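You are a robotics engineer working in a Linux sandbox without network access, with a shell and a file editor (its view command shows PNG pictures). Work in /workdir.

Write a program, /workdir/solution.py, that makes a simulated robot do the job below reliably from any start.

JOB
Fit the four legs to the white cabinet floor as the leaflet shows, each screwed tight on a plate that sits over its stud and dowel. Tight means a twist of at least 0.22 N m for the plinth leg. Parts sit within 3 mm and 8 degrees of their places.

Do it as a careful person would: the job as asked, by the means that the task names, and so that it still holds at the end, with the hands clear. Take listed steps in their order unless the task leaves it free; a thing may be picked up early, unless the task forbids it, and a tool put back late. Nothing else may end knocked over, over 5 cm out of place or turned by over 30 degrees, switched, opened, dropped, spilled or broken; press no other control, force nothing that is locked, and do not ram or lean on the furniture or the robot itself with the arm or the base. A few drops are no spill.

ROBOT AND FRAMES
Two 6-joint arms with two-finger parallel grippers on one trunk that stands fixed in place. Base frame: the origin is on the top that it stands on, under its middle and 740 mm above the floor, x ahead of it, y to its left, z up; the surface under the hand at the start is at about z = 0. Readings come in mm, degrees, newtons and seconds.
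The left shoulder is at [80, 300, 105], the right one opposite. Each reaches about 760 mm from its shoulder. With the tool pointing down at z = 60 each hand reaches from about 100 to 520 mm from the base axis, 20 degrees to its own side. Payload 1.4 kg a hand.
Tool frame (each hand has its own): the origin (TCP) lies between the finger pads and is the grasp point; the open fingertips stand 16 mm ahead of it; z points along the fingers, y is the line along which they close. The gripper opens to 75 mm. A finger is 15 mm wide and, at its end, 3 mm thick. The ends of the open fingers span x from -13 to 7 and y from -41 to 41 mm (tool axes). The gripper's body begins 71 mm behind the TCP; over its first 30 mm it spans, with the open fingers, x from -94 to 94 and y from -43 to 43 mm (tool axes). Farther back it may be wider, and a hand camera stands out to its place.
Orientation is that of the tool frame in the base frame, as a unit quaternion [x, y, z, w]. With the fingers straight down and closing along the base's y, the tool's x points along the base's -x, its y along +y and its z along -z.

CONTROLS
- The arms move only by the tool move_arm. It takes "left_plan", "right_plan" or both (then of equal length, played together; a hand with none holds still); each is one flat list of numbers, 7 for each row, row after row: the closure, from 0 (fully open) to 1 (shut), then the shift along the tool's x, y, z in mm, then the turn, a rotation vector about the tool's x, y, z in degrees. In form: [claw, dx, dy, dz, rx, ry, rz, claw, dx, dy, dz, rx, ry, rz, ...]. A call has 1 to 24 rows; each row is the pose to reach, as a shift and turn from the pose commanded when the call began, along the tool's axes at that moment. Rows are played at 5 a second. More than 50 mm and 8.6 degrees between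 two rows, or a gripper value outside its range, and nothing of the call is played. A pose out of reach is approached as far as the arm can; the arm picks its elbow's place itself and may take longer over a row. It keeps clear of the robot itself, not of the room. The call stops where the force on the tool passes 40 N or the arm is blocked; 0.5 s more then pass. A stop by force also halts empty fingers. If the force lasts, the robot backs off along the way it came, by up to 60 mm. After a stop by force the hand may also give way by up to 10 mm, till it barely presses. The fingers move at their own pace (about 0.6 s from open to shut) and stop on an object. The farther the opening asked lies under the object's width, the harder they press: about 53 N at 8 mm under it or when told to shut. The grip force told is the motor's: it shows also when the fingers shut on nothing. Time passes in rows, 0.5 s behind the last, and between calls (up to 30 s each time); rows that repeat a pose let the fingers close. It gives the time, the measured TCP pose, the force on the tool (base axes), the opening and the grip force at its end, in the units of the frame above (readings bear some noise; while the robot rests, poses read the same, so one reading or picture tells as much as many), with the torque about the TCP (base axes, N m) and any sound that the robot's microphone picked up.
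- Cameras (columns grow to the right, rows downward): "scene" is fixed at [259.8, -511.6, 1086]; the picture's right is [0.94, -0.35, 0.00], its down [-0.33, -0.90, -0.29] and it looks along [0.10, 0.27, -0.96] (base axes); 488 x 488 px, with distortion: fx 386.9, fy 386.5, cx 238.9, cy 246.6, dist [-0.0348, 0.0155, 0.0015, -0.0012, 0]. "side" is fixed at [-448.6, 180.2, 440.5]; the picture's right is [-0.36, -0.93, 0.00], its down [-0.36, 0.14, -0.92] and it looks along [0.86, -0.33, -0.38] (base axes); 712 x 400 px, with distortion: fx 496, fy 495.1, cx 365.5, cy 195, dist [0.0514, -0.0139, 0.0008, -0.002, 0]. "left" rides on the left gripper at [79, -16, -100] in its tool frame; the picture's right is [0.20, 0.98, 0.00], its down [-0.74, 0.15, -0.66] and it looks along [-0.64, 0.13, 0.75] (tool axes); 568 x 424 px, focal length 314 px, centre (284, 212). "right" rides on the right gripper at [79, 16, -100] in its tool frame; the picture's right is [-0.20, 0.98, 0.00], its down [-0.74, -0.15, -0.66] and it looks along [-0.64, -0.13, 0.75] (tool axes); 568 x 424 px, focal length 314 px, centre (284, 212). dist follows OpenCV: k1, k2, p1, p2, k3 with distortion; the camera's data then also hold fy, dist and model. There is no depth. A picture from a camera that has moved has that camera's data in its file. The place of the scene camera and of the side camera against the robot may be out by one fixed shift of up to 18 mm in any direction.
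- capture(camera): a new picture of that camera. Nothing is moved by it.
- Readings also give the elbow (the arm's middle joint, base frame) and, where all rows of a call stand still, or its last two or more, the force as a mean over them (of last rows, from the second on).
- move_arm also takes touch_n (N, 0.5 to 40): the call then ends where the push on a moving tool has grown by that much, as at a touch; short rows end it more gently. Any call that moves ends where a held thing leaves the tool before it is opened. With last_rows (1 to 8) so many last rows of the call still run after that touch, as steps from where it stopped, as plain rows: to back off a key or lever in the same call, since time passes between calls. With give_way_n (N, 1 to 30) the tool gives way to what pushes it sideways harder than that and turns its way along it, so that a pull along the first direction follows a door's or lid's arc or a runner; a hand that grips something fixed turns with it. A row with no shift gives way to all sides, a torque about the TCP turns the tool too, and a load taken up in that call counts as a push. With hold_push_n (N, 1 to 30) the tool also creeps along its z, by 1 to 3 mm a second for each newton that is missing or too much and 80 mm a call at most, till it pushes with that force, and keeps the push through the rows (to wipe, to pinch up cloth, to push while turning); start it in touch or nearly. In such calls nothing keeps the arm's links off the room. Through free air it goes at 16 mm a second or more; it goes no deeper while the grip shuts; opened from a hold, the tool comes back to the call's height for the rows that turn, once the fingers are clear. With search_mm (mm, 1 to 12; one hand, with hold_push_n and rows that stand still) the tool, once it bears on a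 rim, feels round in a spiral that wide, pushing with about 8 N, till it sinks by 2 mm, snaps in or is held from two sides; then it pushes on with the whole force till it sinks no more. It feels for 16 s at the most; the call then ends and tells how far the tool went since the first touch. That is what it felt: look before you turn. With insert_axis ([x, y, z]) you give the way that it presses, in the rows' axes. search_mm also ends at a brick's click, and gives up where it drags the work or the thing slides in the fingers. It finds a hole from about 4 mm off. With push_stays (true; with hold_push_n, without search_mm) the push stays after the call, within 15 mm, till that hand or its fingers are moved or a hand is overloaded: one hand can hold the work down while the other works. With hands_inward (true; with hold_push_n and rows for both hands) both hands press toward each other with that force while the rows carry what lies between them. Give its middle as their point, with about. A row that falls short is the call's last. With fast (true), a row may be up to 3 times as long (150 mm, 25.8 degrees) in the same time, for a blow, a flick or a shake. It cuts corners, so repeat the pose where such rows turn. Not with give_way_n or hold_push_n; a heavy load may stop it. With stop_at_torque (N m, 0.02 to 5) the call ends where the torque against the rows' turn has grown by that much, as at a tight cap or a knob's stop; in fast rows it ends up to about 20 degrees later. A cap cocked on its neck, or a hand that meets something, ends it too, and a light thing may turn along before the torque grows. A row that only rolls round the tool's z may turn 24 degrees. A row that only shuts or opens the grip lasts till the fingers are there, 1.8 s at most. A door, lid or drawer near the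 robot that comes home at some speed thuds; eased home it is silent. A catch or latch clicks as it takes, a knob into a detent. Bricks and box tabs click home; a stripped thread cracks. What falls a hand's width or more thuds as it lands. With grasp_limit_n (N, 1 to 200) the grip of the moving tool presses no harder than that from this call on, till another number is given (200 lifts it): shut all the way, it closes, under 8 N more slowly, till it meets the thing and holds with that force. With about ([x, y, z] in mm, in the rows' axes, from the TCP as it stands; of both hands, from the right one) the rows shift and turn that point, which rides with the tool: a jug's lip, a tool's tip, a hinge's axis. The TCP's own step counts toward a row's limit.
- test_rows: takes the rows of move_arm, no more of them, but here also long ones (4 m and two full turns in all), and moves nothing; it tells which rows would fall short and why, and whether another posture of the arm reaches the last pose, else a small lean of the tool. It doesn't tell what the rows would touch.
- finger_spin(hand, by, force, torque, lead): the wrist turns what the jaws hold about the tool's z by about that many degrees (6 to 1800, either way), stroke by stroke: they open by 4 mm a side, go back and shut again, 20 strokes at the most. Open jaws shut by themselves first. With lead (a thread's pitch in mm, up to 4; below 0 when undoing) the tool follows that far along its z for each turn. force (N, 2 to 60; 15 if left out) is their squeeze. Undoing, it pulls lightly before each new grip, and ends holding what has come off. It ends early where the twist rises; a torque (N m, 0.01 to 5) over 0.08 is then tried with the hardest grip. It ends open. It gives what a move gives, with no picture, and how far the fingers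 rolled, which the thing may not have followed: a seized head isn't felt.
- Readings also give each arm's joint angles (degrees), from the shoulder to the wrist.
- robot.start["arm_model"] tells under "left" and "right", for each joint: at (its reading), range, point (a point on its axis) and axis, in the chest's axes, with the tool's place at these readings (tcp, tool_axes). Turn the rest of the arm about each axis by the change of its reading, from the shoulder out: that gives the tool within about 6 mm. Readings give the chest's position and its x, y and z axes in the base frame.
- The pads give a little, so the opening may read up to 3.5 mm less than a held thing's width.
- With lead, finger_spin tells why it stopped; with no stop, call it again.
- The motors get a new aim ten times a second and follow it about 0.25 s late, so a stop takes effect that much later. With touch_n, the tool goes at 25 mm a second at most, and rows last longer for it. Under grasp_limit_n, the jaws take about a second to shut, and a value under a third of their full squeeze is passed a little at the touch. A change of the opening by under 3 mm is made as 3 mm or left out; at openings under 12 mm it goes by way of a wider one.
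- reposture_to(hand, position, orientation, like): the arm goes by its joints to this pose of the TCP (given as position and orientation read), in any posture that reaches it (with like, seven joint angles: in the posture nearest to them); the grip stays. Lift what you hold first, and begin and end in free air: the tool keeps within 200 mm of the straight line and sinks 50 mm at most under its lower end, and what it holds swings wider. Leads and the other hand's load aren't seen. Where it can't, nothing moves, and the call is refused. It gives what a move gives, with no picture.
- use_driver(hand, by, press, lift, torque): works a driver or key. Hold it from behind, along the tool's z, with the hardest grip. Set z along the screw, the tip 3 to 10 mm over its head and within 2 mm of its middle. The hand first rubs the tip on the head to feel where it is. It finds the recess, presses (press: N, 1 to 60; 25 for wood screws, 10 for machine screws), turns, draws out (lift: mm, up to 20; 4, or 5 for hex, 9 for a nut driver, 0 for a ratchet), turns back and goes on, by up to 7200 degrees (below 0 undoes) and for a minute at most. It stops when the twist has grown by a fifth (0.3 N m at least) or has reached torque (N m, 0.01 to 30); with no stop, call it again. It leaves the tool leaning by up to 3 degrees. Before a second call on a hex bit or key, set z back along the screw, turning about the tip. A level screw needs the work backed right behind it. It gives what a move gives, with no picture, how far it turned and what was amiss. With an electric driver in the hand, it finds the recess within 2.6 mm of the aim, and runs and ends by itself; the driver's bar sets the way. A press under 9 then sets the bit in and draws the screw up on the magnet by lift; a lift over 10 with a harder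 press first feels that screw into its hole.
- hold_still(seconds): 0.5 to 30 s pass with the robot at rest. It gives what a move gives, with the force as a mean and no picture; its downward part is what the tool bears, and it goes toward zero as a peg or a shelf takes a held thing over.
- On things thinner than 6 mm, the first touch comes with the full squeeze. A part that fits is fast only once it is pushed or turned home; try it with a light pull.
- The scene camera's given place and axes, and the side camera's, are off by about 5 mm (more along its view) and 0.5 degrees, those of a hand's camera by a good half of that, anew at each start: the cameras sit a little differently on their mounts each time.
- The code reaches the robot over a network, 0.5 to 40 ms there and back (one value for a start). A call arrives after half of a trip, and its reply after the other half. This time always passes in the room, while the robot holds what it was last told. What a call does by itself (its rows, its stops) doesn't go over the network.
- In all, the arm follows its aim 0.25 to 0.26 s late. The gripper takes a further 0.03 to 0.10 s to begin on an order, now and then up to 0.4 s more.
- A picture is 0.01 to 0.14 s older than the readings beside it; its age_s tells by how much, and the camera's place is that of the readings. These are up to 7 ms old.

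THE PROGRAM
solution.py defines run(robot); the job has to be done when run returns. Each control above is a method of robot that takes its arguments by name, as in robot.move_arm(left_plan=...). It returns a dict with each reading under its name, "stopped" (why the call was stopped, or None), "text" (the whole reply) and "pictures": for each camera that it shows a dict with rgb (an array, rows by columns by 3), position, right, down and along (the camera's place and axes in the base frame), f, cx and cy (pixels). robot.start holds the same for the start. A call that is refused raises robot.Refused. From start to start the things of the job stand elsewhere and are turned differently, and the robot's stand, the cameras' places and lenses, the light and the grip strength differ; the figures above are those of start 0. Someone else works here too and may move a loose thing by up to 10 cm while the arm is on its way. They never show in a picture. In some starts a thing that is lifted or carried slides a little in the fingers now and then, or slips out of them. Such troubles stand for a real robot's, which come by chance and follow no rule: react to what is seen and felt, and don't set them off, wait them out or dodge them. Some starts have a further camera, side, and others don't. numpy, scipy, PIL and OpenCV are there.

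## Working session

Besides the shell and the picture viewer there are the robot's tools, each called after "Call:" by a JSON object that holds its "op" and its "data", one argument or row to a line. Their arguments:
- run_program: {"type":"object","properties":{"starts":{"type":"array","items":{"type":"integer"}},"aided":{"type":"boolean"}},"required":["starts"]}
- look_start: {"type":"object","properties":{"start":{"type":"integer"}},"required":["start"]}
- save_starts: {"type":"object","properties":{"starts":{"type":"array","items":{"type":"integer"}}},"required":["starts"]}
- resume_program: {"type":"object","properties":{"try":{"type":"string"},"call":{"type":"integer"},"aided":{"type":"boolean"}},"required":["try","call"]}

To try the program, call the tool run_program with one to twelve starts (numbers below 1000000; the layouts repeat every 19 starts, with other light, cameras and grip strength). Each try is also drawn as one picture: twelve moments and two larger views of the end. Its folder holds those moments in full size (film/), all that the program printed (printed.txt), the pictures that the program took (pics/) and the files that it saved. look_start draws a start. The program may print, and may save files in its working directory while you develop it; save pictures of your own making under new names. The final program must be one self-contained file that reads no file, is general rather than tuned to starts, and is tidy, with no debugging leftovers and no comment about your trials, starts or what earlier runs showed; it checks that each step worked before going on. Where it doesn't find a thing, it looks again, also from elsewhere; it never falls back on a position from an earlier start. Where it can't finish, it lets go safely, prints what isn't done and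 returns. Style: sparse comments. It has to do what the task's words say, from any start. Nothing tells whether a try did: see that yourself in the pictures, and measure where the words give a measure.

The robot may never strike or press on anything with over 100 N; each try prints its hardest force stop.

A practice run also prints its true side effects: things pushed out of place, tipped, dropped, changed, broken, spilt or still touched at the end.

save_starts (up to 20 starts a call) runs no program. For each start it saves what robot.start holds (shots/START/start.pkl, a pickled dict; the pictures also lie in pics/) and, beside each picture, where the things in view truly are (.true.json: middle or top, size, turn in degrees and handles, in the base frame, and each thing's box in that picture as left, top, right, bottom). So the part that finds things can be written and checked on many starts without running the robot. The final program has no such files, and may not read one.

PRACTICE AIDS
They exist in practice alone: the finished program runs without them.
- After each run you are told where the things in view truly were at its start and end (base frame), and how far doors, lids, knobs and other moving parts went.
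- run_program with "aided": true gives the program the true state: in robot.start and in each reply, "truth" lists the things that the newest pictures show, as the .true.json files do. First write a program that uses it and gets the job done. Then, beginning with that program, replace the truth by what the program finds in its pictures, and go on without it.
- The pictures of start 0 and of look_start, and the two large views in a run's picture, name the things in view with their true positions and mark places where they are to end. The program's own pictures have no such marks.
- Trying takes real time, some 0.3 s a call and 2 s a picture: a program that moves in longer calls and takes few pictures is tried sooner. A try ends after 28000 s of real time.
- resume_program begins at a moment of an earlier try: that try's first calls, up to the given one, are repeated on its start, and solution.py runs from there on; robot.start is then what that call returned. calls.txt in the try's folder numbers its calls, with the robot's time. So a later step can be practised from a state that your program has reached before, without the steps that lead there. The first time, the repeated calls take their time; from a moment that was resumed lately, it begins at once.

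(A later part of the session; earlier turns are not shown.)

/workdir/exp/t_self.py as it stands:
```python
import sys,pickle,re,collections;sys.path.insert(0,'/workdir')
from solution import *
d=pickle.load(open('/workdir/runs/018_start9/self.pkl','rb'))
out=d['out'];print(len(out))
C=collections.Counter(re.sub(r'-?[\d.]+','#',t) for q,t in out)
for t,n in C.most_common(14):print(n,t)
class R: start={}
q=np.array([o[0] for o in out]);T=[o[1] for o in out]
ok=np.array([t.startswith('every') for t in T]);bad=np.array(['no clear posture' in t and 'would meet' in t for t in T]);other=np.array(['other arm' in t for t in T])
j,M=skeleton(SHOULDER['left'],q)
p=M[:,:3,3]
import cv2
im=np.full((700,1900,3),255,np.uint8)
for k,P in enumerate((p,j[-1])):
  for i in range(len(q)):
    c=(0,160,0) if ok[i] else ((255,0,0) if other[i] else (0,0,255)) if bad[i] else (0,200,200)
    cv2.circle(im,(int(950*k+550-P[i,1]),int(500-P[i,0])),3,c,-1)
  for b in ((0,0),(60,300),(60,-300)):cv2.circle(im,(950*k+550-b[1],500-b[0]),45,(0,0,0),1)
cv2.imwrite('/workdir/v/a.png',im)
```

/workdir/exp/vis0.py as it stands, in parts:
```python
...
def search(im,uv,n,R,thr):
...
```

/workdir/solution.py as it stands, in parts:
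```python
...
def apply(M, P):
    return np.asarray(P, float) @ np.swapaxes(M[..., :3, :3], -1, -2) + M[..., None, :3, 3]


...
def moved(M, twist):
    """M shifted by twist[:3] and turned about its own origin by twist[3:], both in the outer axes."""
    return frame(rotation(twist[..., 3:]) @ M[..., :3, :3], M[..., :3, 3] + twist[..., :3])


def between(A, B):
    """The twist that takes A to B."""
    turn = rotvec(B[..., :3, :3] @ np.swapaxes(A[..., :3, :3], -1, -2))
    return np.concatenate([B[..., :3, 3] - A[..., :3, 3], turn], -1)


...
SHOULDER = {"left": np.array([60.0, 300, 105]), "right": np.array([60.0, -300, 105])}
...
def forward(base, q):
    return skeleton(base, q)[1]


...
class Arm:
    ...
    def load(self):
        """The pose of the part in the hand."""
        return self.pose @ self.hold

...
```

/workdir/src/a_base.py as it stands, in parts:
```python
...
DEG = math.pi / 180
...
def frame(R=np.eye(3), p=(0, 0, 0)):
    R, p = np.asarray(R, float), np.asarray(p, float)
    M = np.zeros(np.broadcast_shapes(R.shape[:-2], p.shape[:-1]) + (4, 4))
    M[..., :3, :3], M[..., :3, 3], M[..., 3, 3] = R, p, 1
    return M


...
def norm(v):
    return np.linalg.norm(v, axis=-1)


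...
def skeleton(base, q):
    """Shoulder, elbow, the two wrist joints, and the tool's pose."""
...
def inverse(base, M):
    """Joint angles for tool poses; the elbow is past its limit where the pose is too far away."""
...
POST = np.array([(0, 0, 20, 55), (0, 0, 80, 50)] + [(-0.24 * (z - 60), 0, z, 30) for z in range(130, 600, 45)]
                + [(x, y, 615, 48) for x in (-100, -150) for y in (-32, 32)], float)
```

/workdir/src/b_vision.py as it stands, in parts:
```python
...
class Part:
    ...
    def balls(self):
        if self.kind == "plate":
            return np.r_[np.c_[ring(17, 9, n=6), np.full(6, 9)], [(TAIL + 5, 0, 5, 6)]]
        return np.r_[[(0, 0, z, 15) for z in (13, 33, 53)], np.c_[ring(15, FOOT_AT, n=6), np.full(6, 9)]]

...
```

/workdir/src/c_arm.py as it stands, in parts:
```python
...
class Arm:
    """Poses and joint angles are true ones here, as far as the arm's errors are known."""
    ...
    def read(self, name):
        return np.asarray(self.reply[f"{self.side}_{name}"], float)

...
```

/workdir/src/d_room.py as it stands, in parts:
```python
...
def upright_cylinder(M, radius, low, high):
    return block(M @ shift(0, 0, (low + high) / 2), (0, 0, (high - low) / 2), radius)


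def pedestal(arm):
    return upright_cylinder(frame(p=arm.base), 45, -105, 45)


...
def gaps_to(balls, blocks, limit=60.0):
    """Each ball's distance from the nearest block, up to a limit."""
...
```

View /workdir/v/a.png

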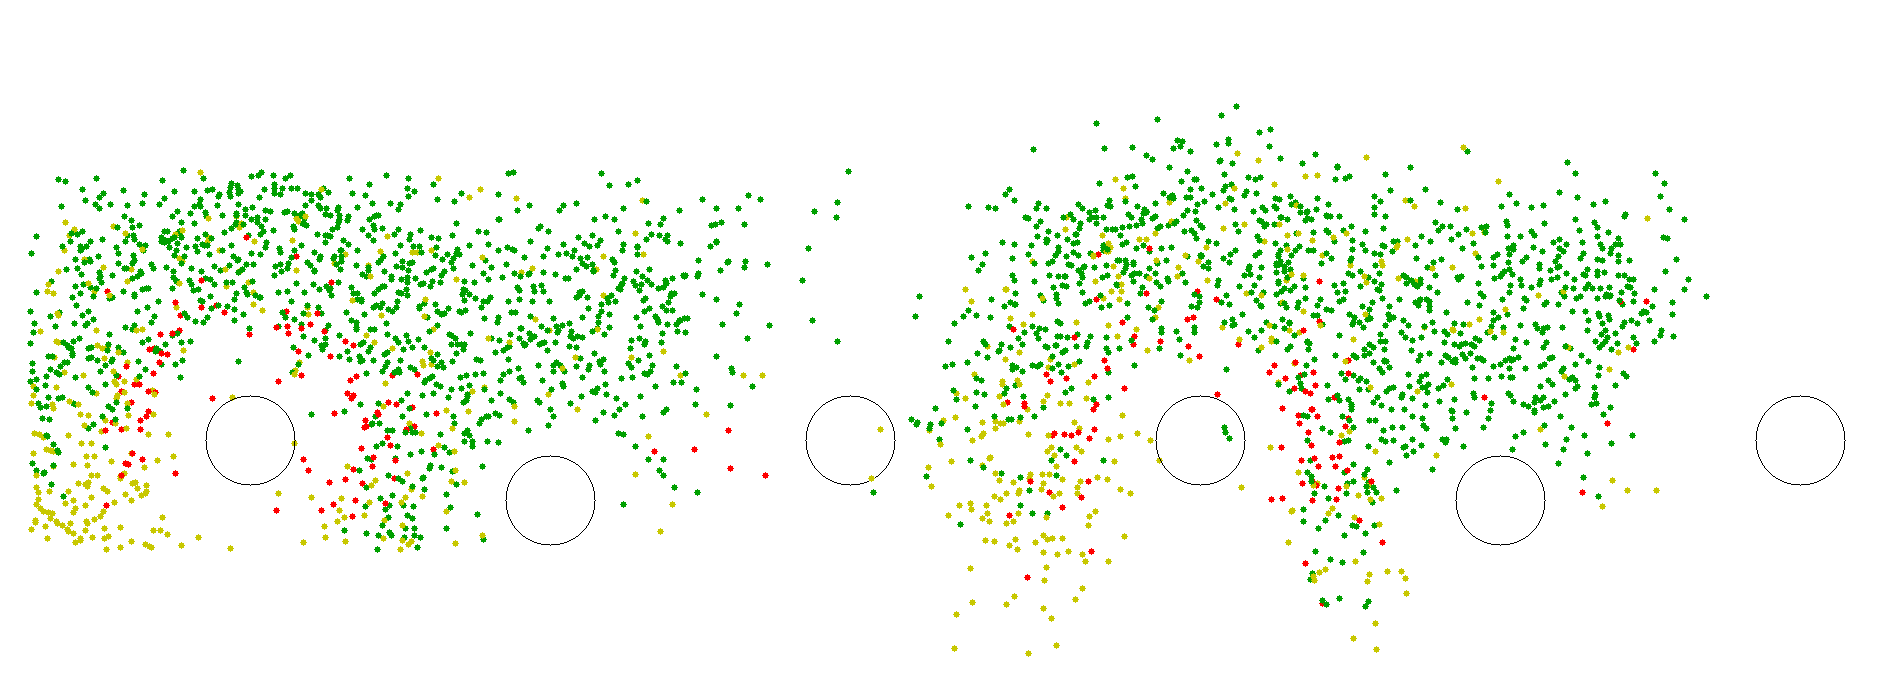

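```bash
cd /workdir && cat >> exp/t_self.py <<'EOF'
class Rb: start={'left_orientation':[0,1,0,0],'left_position':[396,297,114],'left_opening':75}
L=Arm(Rb,'left');L.errors=L.errors*0
b=L.balls(q,75,False)
hand=b[:,:-10]
ped=gaps_to(hand,[pedestal(L)],300)
post=gaps_to(b,[upright_cylinder(frame(p=c[:3]),c[3],-.8*c[3],.8*c[3]) for c in POST],300)
def seg(P,a,c):
    t=np.clip(np.sum((P-a[:,None])*(c-a)[:,None],-1)/np.sum((c-a)**2,-1)[:,None],0,1)
    return norm(P-a[:,None]-t[...,None]*(c-a)[:,None])
up=seg(hand[...,:3],j[0],j[1])-hand[...,3]-35
fo=seg(hand[...,:3],j[1],j[2])-hand[...,3]-35
F=np.c_[ped.min(1),post.min(1),up.min(1),fo.min(1)]
A=np.c_[ped.argmin(1),post.argmin(1),up.argmin(1),fo.argmin(1)]
print('bad')
for i in sorted(np.flatnonzero(bad),key=lambda i:-F[i,:3].min())[:60]: print(F[i].round(),A[i],(q[i]/DEG).round(),p[i].round(),re.search(r'short by ([\d.]+)',T[i]).group(1))
print('ok')
for i in sorted(np.flatnonzero(ok),key=lambda i:F[i,:3].min())[:40]: print(F[i].round(),A[i],(q[i]/DEG).round(),p[i].round())
EOF
python3 exp/t_self.py | tail -n +10
```

```text
1 left hand would fall short: row # (row #: the arm would meet the other arm; short by # mm and # degrees; another posture of the arm reaches the last pose)
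bad
[300.  77. 217.  -0.] [ 0 20 40 40] [ -72.   44.   81.   51.   41. -100.] [  69. -179.   30.] 36.0
[300.  60. 223.   0.] [ 0 20 40 40] [-78.  42.  84.  45.  32. -93.] [  31. -181.   21.] 51.0
[300.  56. 185.  -0.] [ 0  0 40 40] [-73.  58.  60.  79.  42. -65.] [  51. -145.   23.] 15.0
[ 56. 198.  68.  -0.] [41 47 41 40] [ 78. -14. 147.  43.  56.  66.] [208. 443.  38.] 128.0
[47. 43. 46.  0.] [20 21 20 40] [-98. -34. 152.  48. -26. -74.] [ 73. 136.  23.] 20.0
[ 39. 240.  50.   0.] [ 0 44 20 40] [129.   8. 133.  68.  12. -28.] [ 35. 421.  29.] 209.0
[ 47. 187.  38.   0.] [20 47 20 40] [ 79. -17. 135.  68.   3. -35.] [116. 415.  62.] 22.0
[ 36. 248.  38.   0.] [20 44 20 40] [ 79.   7. 141.  61.  23. -38.] [167. 378.  20.] 18.0
[38. 98. 34.  0.] [21 53 21 40] [-66. -13. 146.  61. -17.  71.] [186. 232.  27.] 5.0
[39. 48. 32.  0.] [20 21 20 40] [-91. -29. 146.  61.  -9. -91.] [ 39. 154.  34.] 71.0
[ 31. 235.  39.  -0.] [20 44 38 40] [ 87.  -5. 155.  50.  41. -48.] [198. 375.  28.] 30.0
[38. 81. 29.  0.] [20 41 20 40] [-45. -18. 140.  66.  12. -62.] [ 97. 161.  52.] 24.0
[37. 54. 29.  0.] [22 21 22 40] [-73. -27. 145.  65.  13. -81.] [ 22. 155.  55.] 39.0
[ 38. 171.  29.   0.] [20 47 20 40] [ 67. -20. 137.  69.   4. -34.] [138. 391.  64.] 12.0
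[ 32. 179.  29.   0.] [20 47 20 40] [  33.  -22.  146.   68.  -40. -114.] [124. 432.  36.] 79.0
[ 34. 194.  28.   0.] [20 47 20 40] [116. -22. 146.  60.  11. -65.] [ 69. 445.  36.] 181.0
[ 32. 162.  28.   0.] [20 47 20 40] [ 88. -24. 147.  59.  10. -69.] [133. 423.  31.] 143.0
[ 32. 164.  26.   0.] [41 47 21 40] [ 69. -22. 143.  61.  -2.  44.] [ 70. 428.  38.] 148.0
[34. 56. 24.  0.] [20 21 20 40] [-82. -27. 142.  62.  -4. -63.] [ 54. 159.  47.] 44.0
[ 33. 190.  24.   0.] [20 47 20 40] [109. -21. 142.  64.   8. -63.] [ 78. 438.  46.] 169.0
[ 22. 236.  26.   0.] [20 44 20 40] [104.  -3. 145.  62.  27. -18.] [126. 396.  33.] 98.0
[ 22. 139.  22.   0.] [41 47 38 40] [ 88. -30. 149.  58.  -1. -30.] [ 83. 404.  25.] 135.0
[ 24. 211.  22.   0.] [20 47 20 40] [  3. -35. 151.  59. -23. -88.] [194. 333.  24.] 17.0
[30. 56. 22.  0.] [28 41 28 40] [ -51.  -35.  151.   59.   12. -102.] [ 92. 138.  44.] 10.0
[ 30. 121.  22.   0.] [28 47 28 40] [ 59. -33. 150.  62.  25. -89.] [220. 349.  63.] 9.0
[300.  19. 250.   0.] [ 0 41 40 40] [-88.  24. 109.  -9.  22.   6.] [  25. -215.   61.] 51.0
[ 25. 144.  19.   0.] [21 47 21 40] [100. -32. 147.  64.  10.  92.] [ 24. 428.  34.] 200.0
[26. 58. 18.  0.] [20 29 20 40] [-111.  -37.  143.   65.  -11.  -45.] [ 16. 187.  62.] 23.0
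[ 20. 243.  18.   0.] [ 1 44 41 40] [ 29.  12. 136.  68. -15.  25.] [108. 395.  25.] 9.0
[18. 56. 18.  0.] [41 29 20 40] [-103.  -37.  146.   63.   -6.  -31.] [ 31. 196.  48.] 48.0
[ 20. 150.  18.   0.] [21 47 21 40] [ 32. -34. 151.  60.  14.  89.] [169. 371.  22.] 57.0
[ 17. 144.  20.  -0.] [21 47 21 40] [ 86. -28. 152.  65.  44.  97.] [150. 400.  29.] 143.0
[17. 41. 19.  0.] [21 53 21 40] [-85. -15. 150.  60. -24.  55.] [168. 226.  31.] 22.0
[48. 17. 44.  0.] [23 53 21 40] [-117.   -5.  143.   62.  -21.   71.] [ 96. 153.  28.] 39.0
[21. 62. 16.  0.] [28  1 28 40] [ -61.  -43.  145.   66.   21. -114.] [ 50. 117. 100.] 16.0
[290.  16. 195.   0.] [20 50 40 40] [-98.  23.  77.  71. -29. -77.] [  48. -105.  127.] 111.0
[18. 69. 15.  0.] [21 53 23 40] [-118.  -29.  150.   63.  -16.   69.] [ 88. 172.  38.] 49.0
[ 22. 160.  14.   0.] [28 47 28 40] [  22.  -44.  150.   61.   27. -115.] [244. 254.  91.] 6.0
[ 16. 161.  13.  -0.] [41 53 41 40] [-69. -59. 154.  48. -54. -37.] [218. 218. 103.] 16.0
[ 13. 231.  20.   0.] [20  0 20 40] [ 51.  13. 148.  65.  40. -30.] [189. 263.  48.] 5.0
[ 21. 150.  13.   0.] [20 47 20 40] [111. -38. 148.  62.  -1. -33.] [ 41. 408.  44.] 183.0
[ 18. 125.  12.   0.] [21 47 21 40] [ 88. -34. 140.  72.   5.  78.] [ 36. 425.  69.] 151.0
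[ 16. 211.  11.  -0.] [20 47 14 40] [ 36. -13. 133.  82.  11. -46.] [166. 301.  87.] 4.0
[ 13. 123.  11.   0.] [23 53 25 40] [-75. -34. 142.  78. -20.  74.] [176. 240.  91.] 7.0
[ 11. 223.  13.   0.] [27 44 27 40] [-22. -40. 141.  78. -19.  88.] [192. 349. 103.] 11.0
[18. 63. 11.  0.] [21 28 21 40] [-93. -41. 149.  61.  20.  61.] [ 33. 178.  43.] 50.0
[ 11. 205.  11.   0.] [41 47 41 40] [  6. -49. 157.  31.  13.  26.] [262. 303.  53.] 43.0
[ 19. 180.  10.  -0.] [21 47 21 40] [100. -21. 139.  79.  34. 106.] [ 97. 419.  60.] 82.0
[ 14. 220.  10.   0.] [21 44 23 40] [  1. -20. 142.  75. -15.  64.] [145. 382.  65.] 19.0
[55. 10. 48.  0.] [20 29 20 40] [-104.  -18.  142.   55.   -1.  -46.] [ -4. 164.  28.] 87.0
[10. 84. 11.  0.] [26 21 24 40] [-86. -37. 141.  79.  14. -86.] [-16. 198.  91.] 111.0
[27. 15.  8.  0.] [41 53 41 40] [-119.   -1.  133.   71.    4.   -6.] [ -5. 217.  47.] 108.0
[10. 84.  7.  0.] [29 20 30 40] [-125.  -36.  156.   65.  -37.   75.] [124. 157.  68.] 21.0
[  7. 220.  10.   0.] [ 0 44 20 40] [136. -18. 143.  69.   4. -23.] [ 26. 375.  42.] 186.0
[ 7. 52. 13.  0.] [41 28 41 40] [-99. -41. 150.  57.   9.  43.] [ 42. 176.  39.] 61.0
[  9. 220.   7.   0.] [21 44 21 40] [ -7. -21. 145.  72. -24.  52.] [147. 389.  68.] 35.0
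[  8. 230.   6.  -1.] [26 44 26 40] [116.  -7. 149.  83.  43. -39.] [165. 390. 110.] 94.0
[ 13. 119.   6.   0.] [21 47 21 40] [ 50. -35. 141.  70.   4.  69.] [115. 410.  68.] 69.0
[ 6. 41. 16.  0.] [41 53 41 40] [-109.  -26.  144.   64.   -1.   36.] [ 51. 189.  42.] 52.0
[ 8. 98.  6.  0.] [21 28 23 40] [-75. -33. 152.  64.  -6.  76.] [144. 220.  27.] 27.0
ok
[ 13. 146.  -7.   0.] [41  3 41 40] [-62. -65. 132.  75.  11.  17.] [ 89. 205. 154.]
[ 28. 237.  -0.   0.] [ 1 44 41 40] [ 17.  11. 132.  73. -12.  12.] [140. 368.  39.]
[232.   0. 175.   0.] [41 23 41 40] [-89.  30.  92.  63.  -4.  49.] [109. -42.  21.]
[114.   0. 108.   0.] [21 53 41 40] [-97.  -6. 116.  78. -34.  46.] [156.  98. 154.]
[ 14. 235.   1.   0.] [41 44 41 40] [ 18.   5. 138.  68.   3.  -8.] [139. 311.  26.]
[132.   1. 124.   0.] [41 26 41 40] [-84.  -2. 123.  58.  23.  63.] [58. 63. 51.]
[263.   1. 229.  -0.] [40 21 40 40] [-83.   6. 119.   7.  46.  39.] [  12. -124.  108.]
[265.   1. 185.  -0.] [21  9 40 40] [-83.  22.  81.  79.  55.  89.] [ -5. -74. 147.]
[227.   1. 198.   0.] [28  0 40 40] [ -76.   16.  109.   55.    9. -102.] [ 80. -45.  36.]
[201.   1. 169.   0.] [41 41 41 40] [-90.  18.  98.  49.  -5. -12.] [ 67. -69.  60.]
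[145.   1. 137.   0.] [20 41 20 40] [-72.  -4. 109.  76.   3. -81.] [ 84.  51. 125.]
[217.   2. 162.  -0.] [21 29 41 40] [-86.  27.  90.  81. -21.  61.] [174.   9.  87.]
[277.   2. 187.   0.] [21 13 40 40] [-96.  25.  77.  77.   5.  84.] [ 53. -85. 108.]
[291.   2. 193.   0.] [21 23 40 40] [-98.  30.  78.  72.   2.  84.] [ 41. -98.  74.]
[118.   2. 115.   0.] [20 41 20 40] [-84. -10. 114.  78. -29. -95.] [124.  83. 124.]
[ 27. 182.   2.  -0.] [ 0 21 41 40] [-25. -25. 131.  83.   2.  -6.] [127. 257. 106.]
[241.   2. 191.   0.] [21 29 40 40] [-94.  19.  87.  74. -10.  70.] [108. -46. 111.]
[  3. 161.  20.  -1.] [14  7  4 40] [-87. -62. 134.  85. -16. -35.] [ 86. 239. 126.]
[117.   3. 108.   0.] [41 19 41 40] [-76.  -9. 127.  37.  19.  34.] [98. 10. 69.]
[  3. 181.   6.   0.] [41 21 41 40] [-20. -11. 143.  64.   3. -14.] [136. 252.  28.]
[ 46. 168.   3.  -0.] [ 0 47 41 40] [ 49. -22. 128.  83.  -0.  -3.] [122. 369. 108.]
[123.   3. 113.   0.] [41 15 41 40] [-86.  -1. 113.  48.  -9.   1.] [111.  -1.  96.]
[ 3. 93. 12.  0.] [41 29 41 40] [-58. -26. 139.  61.   4.  32.] [143. 190.  56.]
[111.   3. 107.   0.] [41 30 41 40] [-90.  -9. 124.  53.  12.  48.] [57. 51. 73.]
[ 98.   3. 100.   0.] [20  7 20 40] [-116.  -19.  123.   69.  -31.  -75.] [ 15.  94. 118.]
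[186.   4. 169.  -0.] [20 41 20 40] [-84.   5. 102.  76. -42. -93.] [167.  21. 129.]
[300.   4. 204.   0.] [ 0 20 40 40] [-90.  34.  83.  63.  -4. -94.] [  25. -114.   22.]
[156.   4. 118.   0.] [41 21 41 40] [-91.  -2. 100.  79.  -1. -32.] [ 33.  67. 152.]
[88.  5. 87.  0.] [41 29 41 40] [-104.  -19.  117.   69.  -14.  -29.] [ 28.  97. 138.]
[236.   5. 190.   0.] [28 14 40 40] [ -85.   17.   91.   74.  -12. -114.] [ 88. -54.  91.]
[260.   5. 193.   0.] [21 29 40 40] [-88.  23.  87.  73.  11.  92.] [ 85. -65.  75.]
[ 13. 114.   6.   0.] [41 47 41 40] [ 68. -34. 136.  67.   7.  -7.] [130. 405.  87.]
[ 22. 230.   6.   0.] [41 44 41 40] [ 35.  -6. 132.  70.   2.  -5.] [158. 359.  53.]
[138.   6. 131.   0.] [29 28 29 40] [-91.  -5. 120.  64. -20. 107.] [153.  41. 100.]
[162.   7. 154.   0.] [20 41 20 40] [-77.  -8. 124.  48. -24. -54.] [153.  43.  76.]
[  7. 144.  15.   0.] [20 41 14 40] [-16. -35. 136.  80.   1. -75.] [151. 228.  95.]
[95.  7. 71.  0.] [41 27 41 40] [-84.   3. 115.  71.  -3.  30.] [111.  98.  77.]
[  8. 133.  16.   0.] [41 47 41 40] [ 35. -40. 137.  67.  -4. -17.] [167. 372.  96.]
[269.   8. 204.   0.] [29 29 40 40] [-79.  25.  96.  61.  18. 104.] [122. -71.  25.]
[252.   8. 204.   0.] [40 51 40 40] [-85.  20. 137. -74.  -2.   7.] [ 113. -203.  133.]
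```

```bash
cd /workdir && cat > exp/t_self2.py <<'EOF'
import sys,pickle,re,collections;sys.path.insert(0,'/workdir')
from solution import *
d=pickle.load(open('/workdir/runs/018_start9/self.pkl','rb'))
out=d['out'];B=SHOULDER['left']
M0=forward(B,d['ql'])
free=[];edge=[]
for q,t in out:
    M=forward(B,q);tw=between(M0,M)
    if t.startswith('every'): free+= [moved(M0,tw*f) for f in (1,.9,.8)]
    elif "robot's body" in t:
        mm,dg=map(float,re.search(r'short by ([\d.]+) mm and ([\d.]+)',t).groups())
        f=1-mm/norm(tw[:3]); 
        if mm<70 and abs(dg-(1-f)*norm(tw[3:])/DEG)<5: edge.append(moved(M0,tw*f))
free=np.array(free);edge=np.array(edge);print(len(free),len(edge))
near=lambda M:M[M[:,1,3]>80]
free,edge=near(free),near(edge);print(len(free),len(edge))
def dist(M,x):
    K=(len(x)-2)//4
    balls=x[2:].reshape(K,4); balls=np.r_[balls,balls*(1,-1,1,1)]
    P=apply(M,balls[:,:3])
    r=norm(P[...,:2]-B[:2]);dz=np.maximum(P[...,2]-x[0],0)+np.maximum(x[1]-P[...,2],0)
    return (np.hypot(r,dz)-balls[:,3]).min(1)
best=[]
rng=np.random.default_rng(0)
for K in (1,2,3):
  res=[]
  for t in range(30):
    x=np.r_[rng.uniform(20,120),0,(np.c_[rng.uniform(-70,70,K),rng.uniform(0,70,K),rng.uniform(-100,10,K),rng.uniform(50,90,K)]).ravel()]
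    r=least_squares(lambda x:np.r_[dist(edge,x),np.minimum(dist(free,x),0),x[2:]*0.01],x,loss='soft_l1',f_scale=4)
    res.append((r.cost,r.x))
  res.sort(key=lambda r:r[0])
  for c,x in res[:2]: print(K,round(c),x.round(),np.percentile(dist(edge,x),[0,10,50,90,100]).round(),np.sort(dist(free,x))[:5].round())
EOF
python3 exp/t_self2.py
```

```text
3294 73
2270 68
1 3219 [ 77. 106. -24.  -0. -70. 145.] [-27.  -9.   3.  33.  89.] [-18. -17. -15. -15. -13.]
1 3255 [ 77.   0. -25.  -0. -72. 146.] [-26.  -9.   2.  33.  89.] [-20. -17. -15. -15. -14.]
2 139 [-2070.   399.    23.   -55.   -76.  2470.    -0.    -0.     0.    -0.] [-1. -0.  0.  2.  7.] [-1. -1. -1. -1. -1.]
2 2511 [ 72.  -0.  95.   0. -89.  75. -25.   8. -58. 135.] [-20.  -7.   1.  25.  70.] [-15. -13. -12. -11. -11.]
3 2242 [ 77.  -0.  98.  -0. -93.  72. -75.  43. -47.  94.  -5.  31. -45. 105.] [-16.  -6.   2.  22.  72.] [-14. -11. -10. -10.  -9.]
3 2301 [ 90.   0.  13.  47. -25.  76. -40.   6. -90. 140.  97.   0. -88.  66.] [-17.  -6.   1.  24.  69.] [-12. -12.  -9.  -9.  -8.]
```

```bash
cd /workdir && cat > exp/t_self3.py <<'EOF'
exec(open('/workdir/exp/t_self2.py').read().split('def dist')[0])
def dist(M,x):
    balls=x[4:].reshape(-1,4); balls=np.r_[balls,balls*(1,-1,1,1)]
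    P=apply(M,balls[:,:3])
    loc=np.abs(P-np.r_[B[:2]+[x[3],0],0])-np.array([x[0],x[1],x[2]])
    return (norm(np.maximum(loc,0))+np.minimum(loc.max(-1),0)-balls[:,3]).min(1)
rng=np.random.default_rng(0)
for K in (1,2,3):
  res=[]
  for t in range(25):
    x=np.r_[rng.uniform(20,50),rng.uniform(30,110),rng.uniform(5,80),0,(np.c_[rng.uniform(-70,70,K),rng.uniform(0,70,K),rng.uniform(-100,10,K),rng.uniform(20,70,K)]).ravel()]
    r=least_squares(lambda x:np.r_[dist(edge,x),np.minimum(dist(free,x),0),x*0.02],x,loss='soft_l1',f_scale=4,bounds=(-200,200))
    res.append((r.cost,r.x))
  res.sort(key=lambda r:r[0])
  for c,x in res[:2]: print(K,round(c),x.round(),np.percentile(dist(edge,x),[0,10,50,90,100]).round(),np.sort(dist(free,x))[:5].round())
EOF
python3 exp/t_self3.py
```

```text
3294 73
2270 68
1 3209 [  9.  21.  81.   1. -23.  -0. -67. 123.] [-21. -10.   3.  32.  85.] [-18. -15. -14. -13.  -8.]
1 3216 [  9.  25.  82.   5. -22.   0. -67. 118.] [-20. -10.   2.  33.  84.] [-20. -16. -14. -13.  -7.]
2 2613 [ 95. 143. 156.  29.  87.  24. -88. -59. -17.  21. -40. -29.] [-25. -12.   2.  24.  51.] [-16. -13. -10.  -7.  -6.]
2 2616 [ 11.  34.  86.  11. -26.  -0. -58. 105. 118.  42. -88.  15.] [-17.  -9.   1.  27.  79.] [-16. -16. -14.  -9.  -7.]
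3 2241 [ 89. 118. 145.  16. 101.   0. -89. -40.   4.  34. -48. -22. -93. -36.   5. -25.] [-14.  -7.   3.  22.  48.] [-12. -12. -11. -11. -10.]
3 2241 [ 13.  29.  81.   4. -90.  68. -23.  36. -16.  15. -49.  94.  98.  -0. -76.  44.] [-12.  -8.   2.  25.  60.] [-11. -11.  -8.  -7.  -5.]
```

```bash
cd /workdir && cat > exp/t_self4.py <<'EOF'
exec(open('/workdir/exp/t_self2.py').read().split('def dist')[0])
class Rb: start={'left_orientation':[0,1,0,0],'left_position':[396,297,114],'left_opening':75}
L=Arm(Rb,'left');L.errors=L.errors*0
def feats(M):
    q=inverse(B,M);j,_=skeleton(B,q);b=L.balls(q,75,False)
    g=gaps_to(b[:,:-10],[pedestal(L)],300);post=gaps_to(b,[upright_cylinder(frame(p=c[:3]),c[3],-.8*c[3],.8*c[3]) for c in POST],300)
    return q,g,post
q,g,post=feats(edge)
for i in np.argsort(-g.min(1)): print(round(g[i].min()),g[i].argmin(),'fing',round(g[i,:28].min()),'body',round(g[i,28:39].min()),'cam',round(g[i,39:].min()),'post',round(post[i].min()),(q[i]/DEG).round(),edge[i,:3,3].round())
EOF
python3 exp/t_self4.py
```

```text
3294 73
2270 68
80 41 fing 134 body 161 cam 80 post 9 [-80.  15. 118.  67.  -0.  -2.] [ 93. 117.  28.]
80 41 fing 84 body 108 cam 80 post -12 [-107.  -11.  118.   84.    0.   -1.] [ 19. 173. 121.]
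52 41 fing 79 body 95 cam 52 post -12 [-112.  -12.  124.   75.   -8.   15.] [ 37. 156.  96.]
49 21 fing 49 body 72 cam 97 post -2 [-102.   -7.  137.   68.  -20.   58.] [124. 161.  54.]
46 20 fing 46 body 53 cam 61 post 56 [-89. -37. 150.  51. -22. -65.] [ 88. 141.  36.]
46 21 fing 46 body 61 cam 56 post 35 [-94. -25. 136.  66.   6.  55.] [ 67. 153.  70.]
45 21 fing 45 body 73 cam 95 post -8 [-106.   -8.  127.   82.  -22.   34.] [111. 170. 108.]
44 20 fing 44 body 66 cam 95 post 100 [-42. -16. 135.  69.   9. -54.] [116. 166.  67.]
41 20 fing 41 body 55 cam 55 post 173 [ 72. -20. 135.  71.   3. -32.] [127. 399.  71.]
40 21 fing 40 body 60 cam 77 post 104 [-64. -13. 144.  62. -16.  70.] [189. 231.  32.]
40 26 fing 40 body 40 cam 52 post 63 [-48. -33. 148.  61.  12. -95.] [100. 140.  51.]
39 20 fing 39 body 52 cam 72 post 78 [-67. -28. 137.  67.  -3. -47.] [ 90. 167.  71.]
39 26 fing 39 body 40 cam 50 post 128 [ 56. -31. 148.  63.  25. -84.] [222. 342.  69.]
36 20 fing 36 body 62 cam 83 post 245 [ 72.   4. 140.  64.  23. -34.] [173. 366.  31.]
36 20 fing 36 body 50 cam 55 post 166 [ 62. -21. 136.  71.   4. -33.] [144. 382.  69.]
33 28 fing 42 body 33 cam 52 post 164 [  22.  -39.  147.   62.   27. -105.] [245. 251.  96.]
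32 41 fing 61 body 80 cam 32 post 215 [ 58. -11. 131.  72.   3.  -8.] [134. 393.  67.]
31 20 fing 31 body 45 cam 66 post 226 [ 76.  -8. 150.  57.  40. -38.] [206. 354.  48.]
31 21 fing 31 body 51 cam 68 post 69 [-75. -14. 144.  64. -23.  51.] [180. 223.  50.]
31 23 fing 31 body 33 cam 38 post 73 [-115.  -31.  151.   66.  -36.   65.] [139. 162.  82.]
31 41 fing 44 body 76 cam 31 post 164 [-36.  -2. 132.  75.  -1.  -6.] [137. 244.  59.]
30 28 fing 36 body 30 cam 59 post 71 [ -54.  -39.  141.   69.   21. -101.] [ 64. 122. 106.]
30 0 fing 30 body 38 cam 38 post 198 [ 10. -30. 135.  79.   1.  -5.] [139. 306.  92.]
29 20 fing 29 body 48 cam 72 post 72 [-62. -25. 139.  71.  10. -66.] [ 55. 162.  73.]
29 20 fing 29 body 38 cam 48 post 168 [ -3. -37. 145.  68.  17. -73.] [173. 205.  78.]
28 21 fing 28 body 41 cam 47 post 196 [ 10. -34. 142.  64.  10.  59.] [190. 333.  59.]
28 20 fing 28 body 43 cam 55 post 212 [  0. -34. 148.  61. -22. -82.] [200. 323.  37.]
25 40 fing 66 body 47 cam 25 post 89 [-80. -64. 160.  39. -26. -36.] [140. 140.  61.]
24 21 fing 24 body 41 cam 65 post 54 [-96. -28. 142.  68. -15.  57.] [125. 179.  70.]
24 20 fing 24 body 28 cam 31 post 66 [-101.  -39.  141.   68.   -9.  -38.] [ 37. 188.  73.]
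23 20 fing 23 body 40 cam 53 post 86 [-37. -32. 143.  69.  -4. -86.] [142. 200.  52.]
23 22 fing 23 body 35 cam 54 post 88 [-46. -34. 141.  74.  11. -79.] [ 86. 167.  80.]
23 20 fing 23 body 43 cam 77 post 207 [ 16. -19. 137.  73.  16. -36.] [173. 258.  76.]
23 23 fing 23 body 30 cam 58 post 223 [-24. -36. 138.  78. -18.  81.] [196. 340. 108.]
22 0 fing 22 body 40 cam 48 post 91 [-74. -28. 133.  81.   1. -16.] [ 67. 217.  99.]
21 21 fing 21 body 47 cam 62 post 124 [-58. -11. 137.  74.  -7.  49.] [156. 248.  58.]
20 20 fing 20 body 28 cam 31 post 126 [-51. -33. 138.  74.  -0. -27.] [104. 214.  79.]
20 21 fing 20 body 39 cam 56 post 115 [-65. -29. 145.  66.  -5.  68.] [160. 218.  49.]
20 23 fing 20 body 33 cam 54 post 127 [-71. -32. 140.  77. -19.  71.] [180. 238.  96.]
19 41 fing 29 body 40 cam 19 post 72 [-86. -28. 138.  70.  -1.  34.] [ 94. 192.  72.]
19 22 fing 19 body 33 cam 57 post 101 [-39. -36. 138.  78.   9. -84.] [105. 175.  94.]
19 20 fing 19 body 48 cam 84 post 212 [ 34. -13. 133.  82.  11. -45.] [168. 298.  90.]
19 22 fing 19 body 33 cam 58 post 208 [  4. -38. 138.  78.   7. -86.] [180. 244.  96.]
18 21 fing 18 body 38 cam 67 post 100 [-65. -30. 138.  72.   7.  68.] [130. 199.  70.]
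18 1 fing 18 body 66 cam 35 post 241 [ 27.  10. 136.  69. -13.  25.] [113. 389.  30.]
18 21 fing 18 body 25 cam 23 post 83 [-73. -39. 142.  69.  19.  57.] [ 75. 182.  70.]
17 20 fing 17 body 38 cam 65 post 232 [ 48.  12. 147.  66.  40. -29.] [191. 261.  52.]
17 21 fing 17 body 40 cam 72 post 220 [-11. -18. 137.  77. -18.  43.] [163. 363.  85.]
16 41 fing 82 body 77 cam 16 post 149 [-42. -30. 133.  67.   5.   7.] [158. 197.  95.]
16 41 fing 32 body 40 cam 16 post 111 [-53. -32. 139.  68.  10.  44.] [137. 202.  71.]
16 21 fing 16 body 37 cam 59 post 145 [-61. -25. 138.  80. -18.  64.] [181. 266.  93.]
16 21 fing 16 body 36 cam 37 post 171 [ 21. -35. 134.  76.   2.  41.] [151. 359.  97.]
15 41 fing 80 body 64 cam 15 post 171 [-54. -53. 146.  47. -37. -26.] [225. 216. 117.]
15 21 fing 15 body 33 cam 57 post 86 [-87. -36. 138.  77.   1.  85.] [108. 188.  85.]
15 21 fing 15 body 34 cam 57 post 148 [-57. -26. 142.  72. -14.  61.] [178. 260.  67.]
15 21 fing 15 body 39 cam 67 post 220 [ -2. -19. 138.  77. -12.  58.] [154. 369.  74.]
13 20 fing 13 body 33 cam 62 post 88 [-53. -35. 138.  74.  -7. -74.] [114. 190.  79.]
12 41 fing 77 body 67 cam 12 post 152 [-36. -43. 146.  48.  19.  36.] [189. 171.  78.]
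9 21 fing 9 body 33 cam 62 post 38 [-108.  -20.  139.   78.  -17.   51.] [111. 196.  81.]
9 41 fing 111 body 96 cam 9 post 218 [ -7. -38. 142.  44.   4.  17.] [262. 278.  88.]
7 20 fing 7 body 19 cam 54 post 92 [-98. -42. 140.  76. -31. -76.] [ 93. 185.  86.]
7 41 fing 101 body 84 cam 7 post 44 [-95. -43. 143.  47. -13. -12.] [ 72. 112.  94.]
7 41 fing 80 body 90 cam 7 post 225 [ 12.  -8. 138.  58.   1.  -5.] [191. 320.  25.]
6 41 fing 41 body 45 cam 6 post 97 [-58. -33. 143.  61.   5.  37.] [139. 194.  54.]
4 41 fing 29 body 33 cam 4 post 95 [-74. -38. 141.  67.  10.  41.] [ 92. 182.  73.]
3 41 fing 11 body 11 cam 3 post 185 [-22. -56. 141.  77.  -0. -10.] [128. 266.  94.]
0 41 fing 35 body 31 cam 0 post 80 [-81. -38. 141.  69.  -3. -17.] [ 72. 198.  72.]
-9 41 fing 66 body 57 cam -9 post 109 [ 57. -36. 139.  63. -10. -15.] [117. 422.  81.]
```

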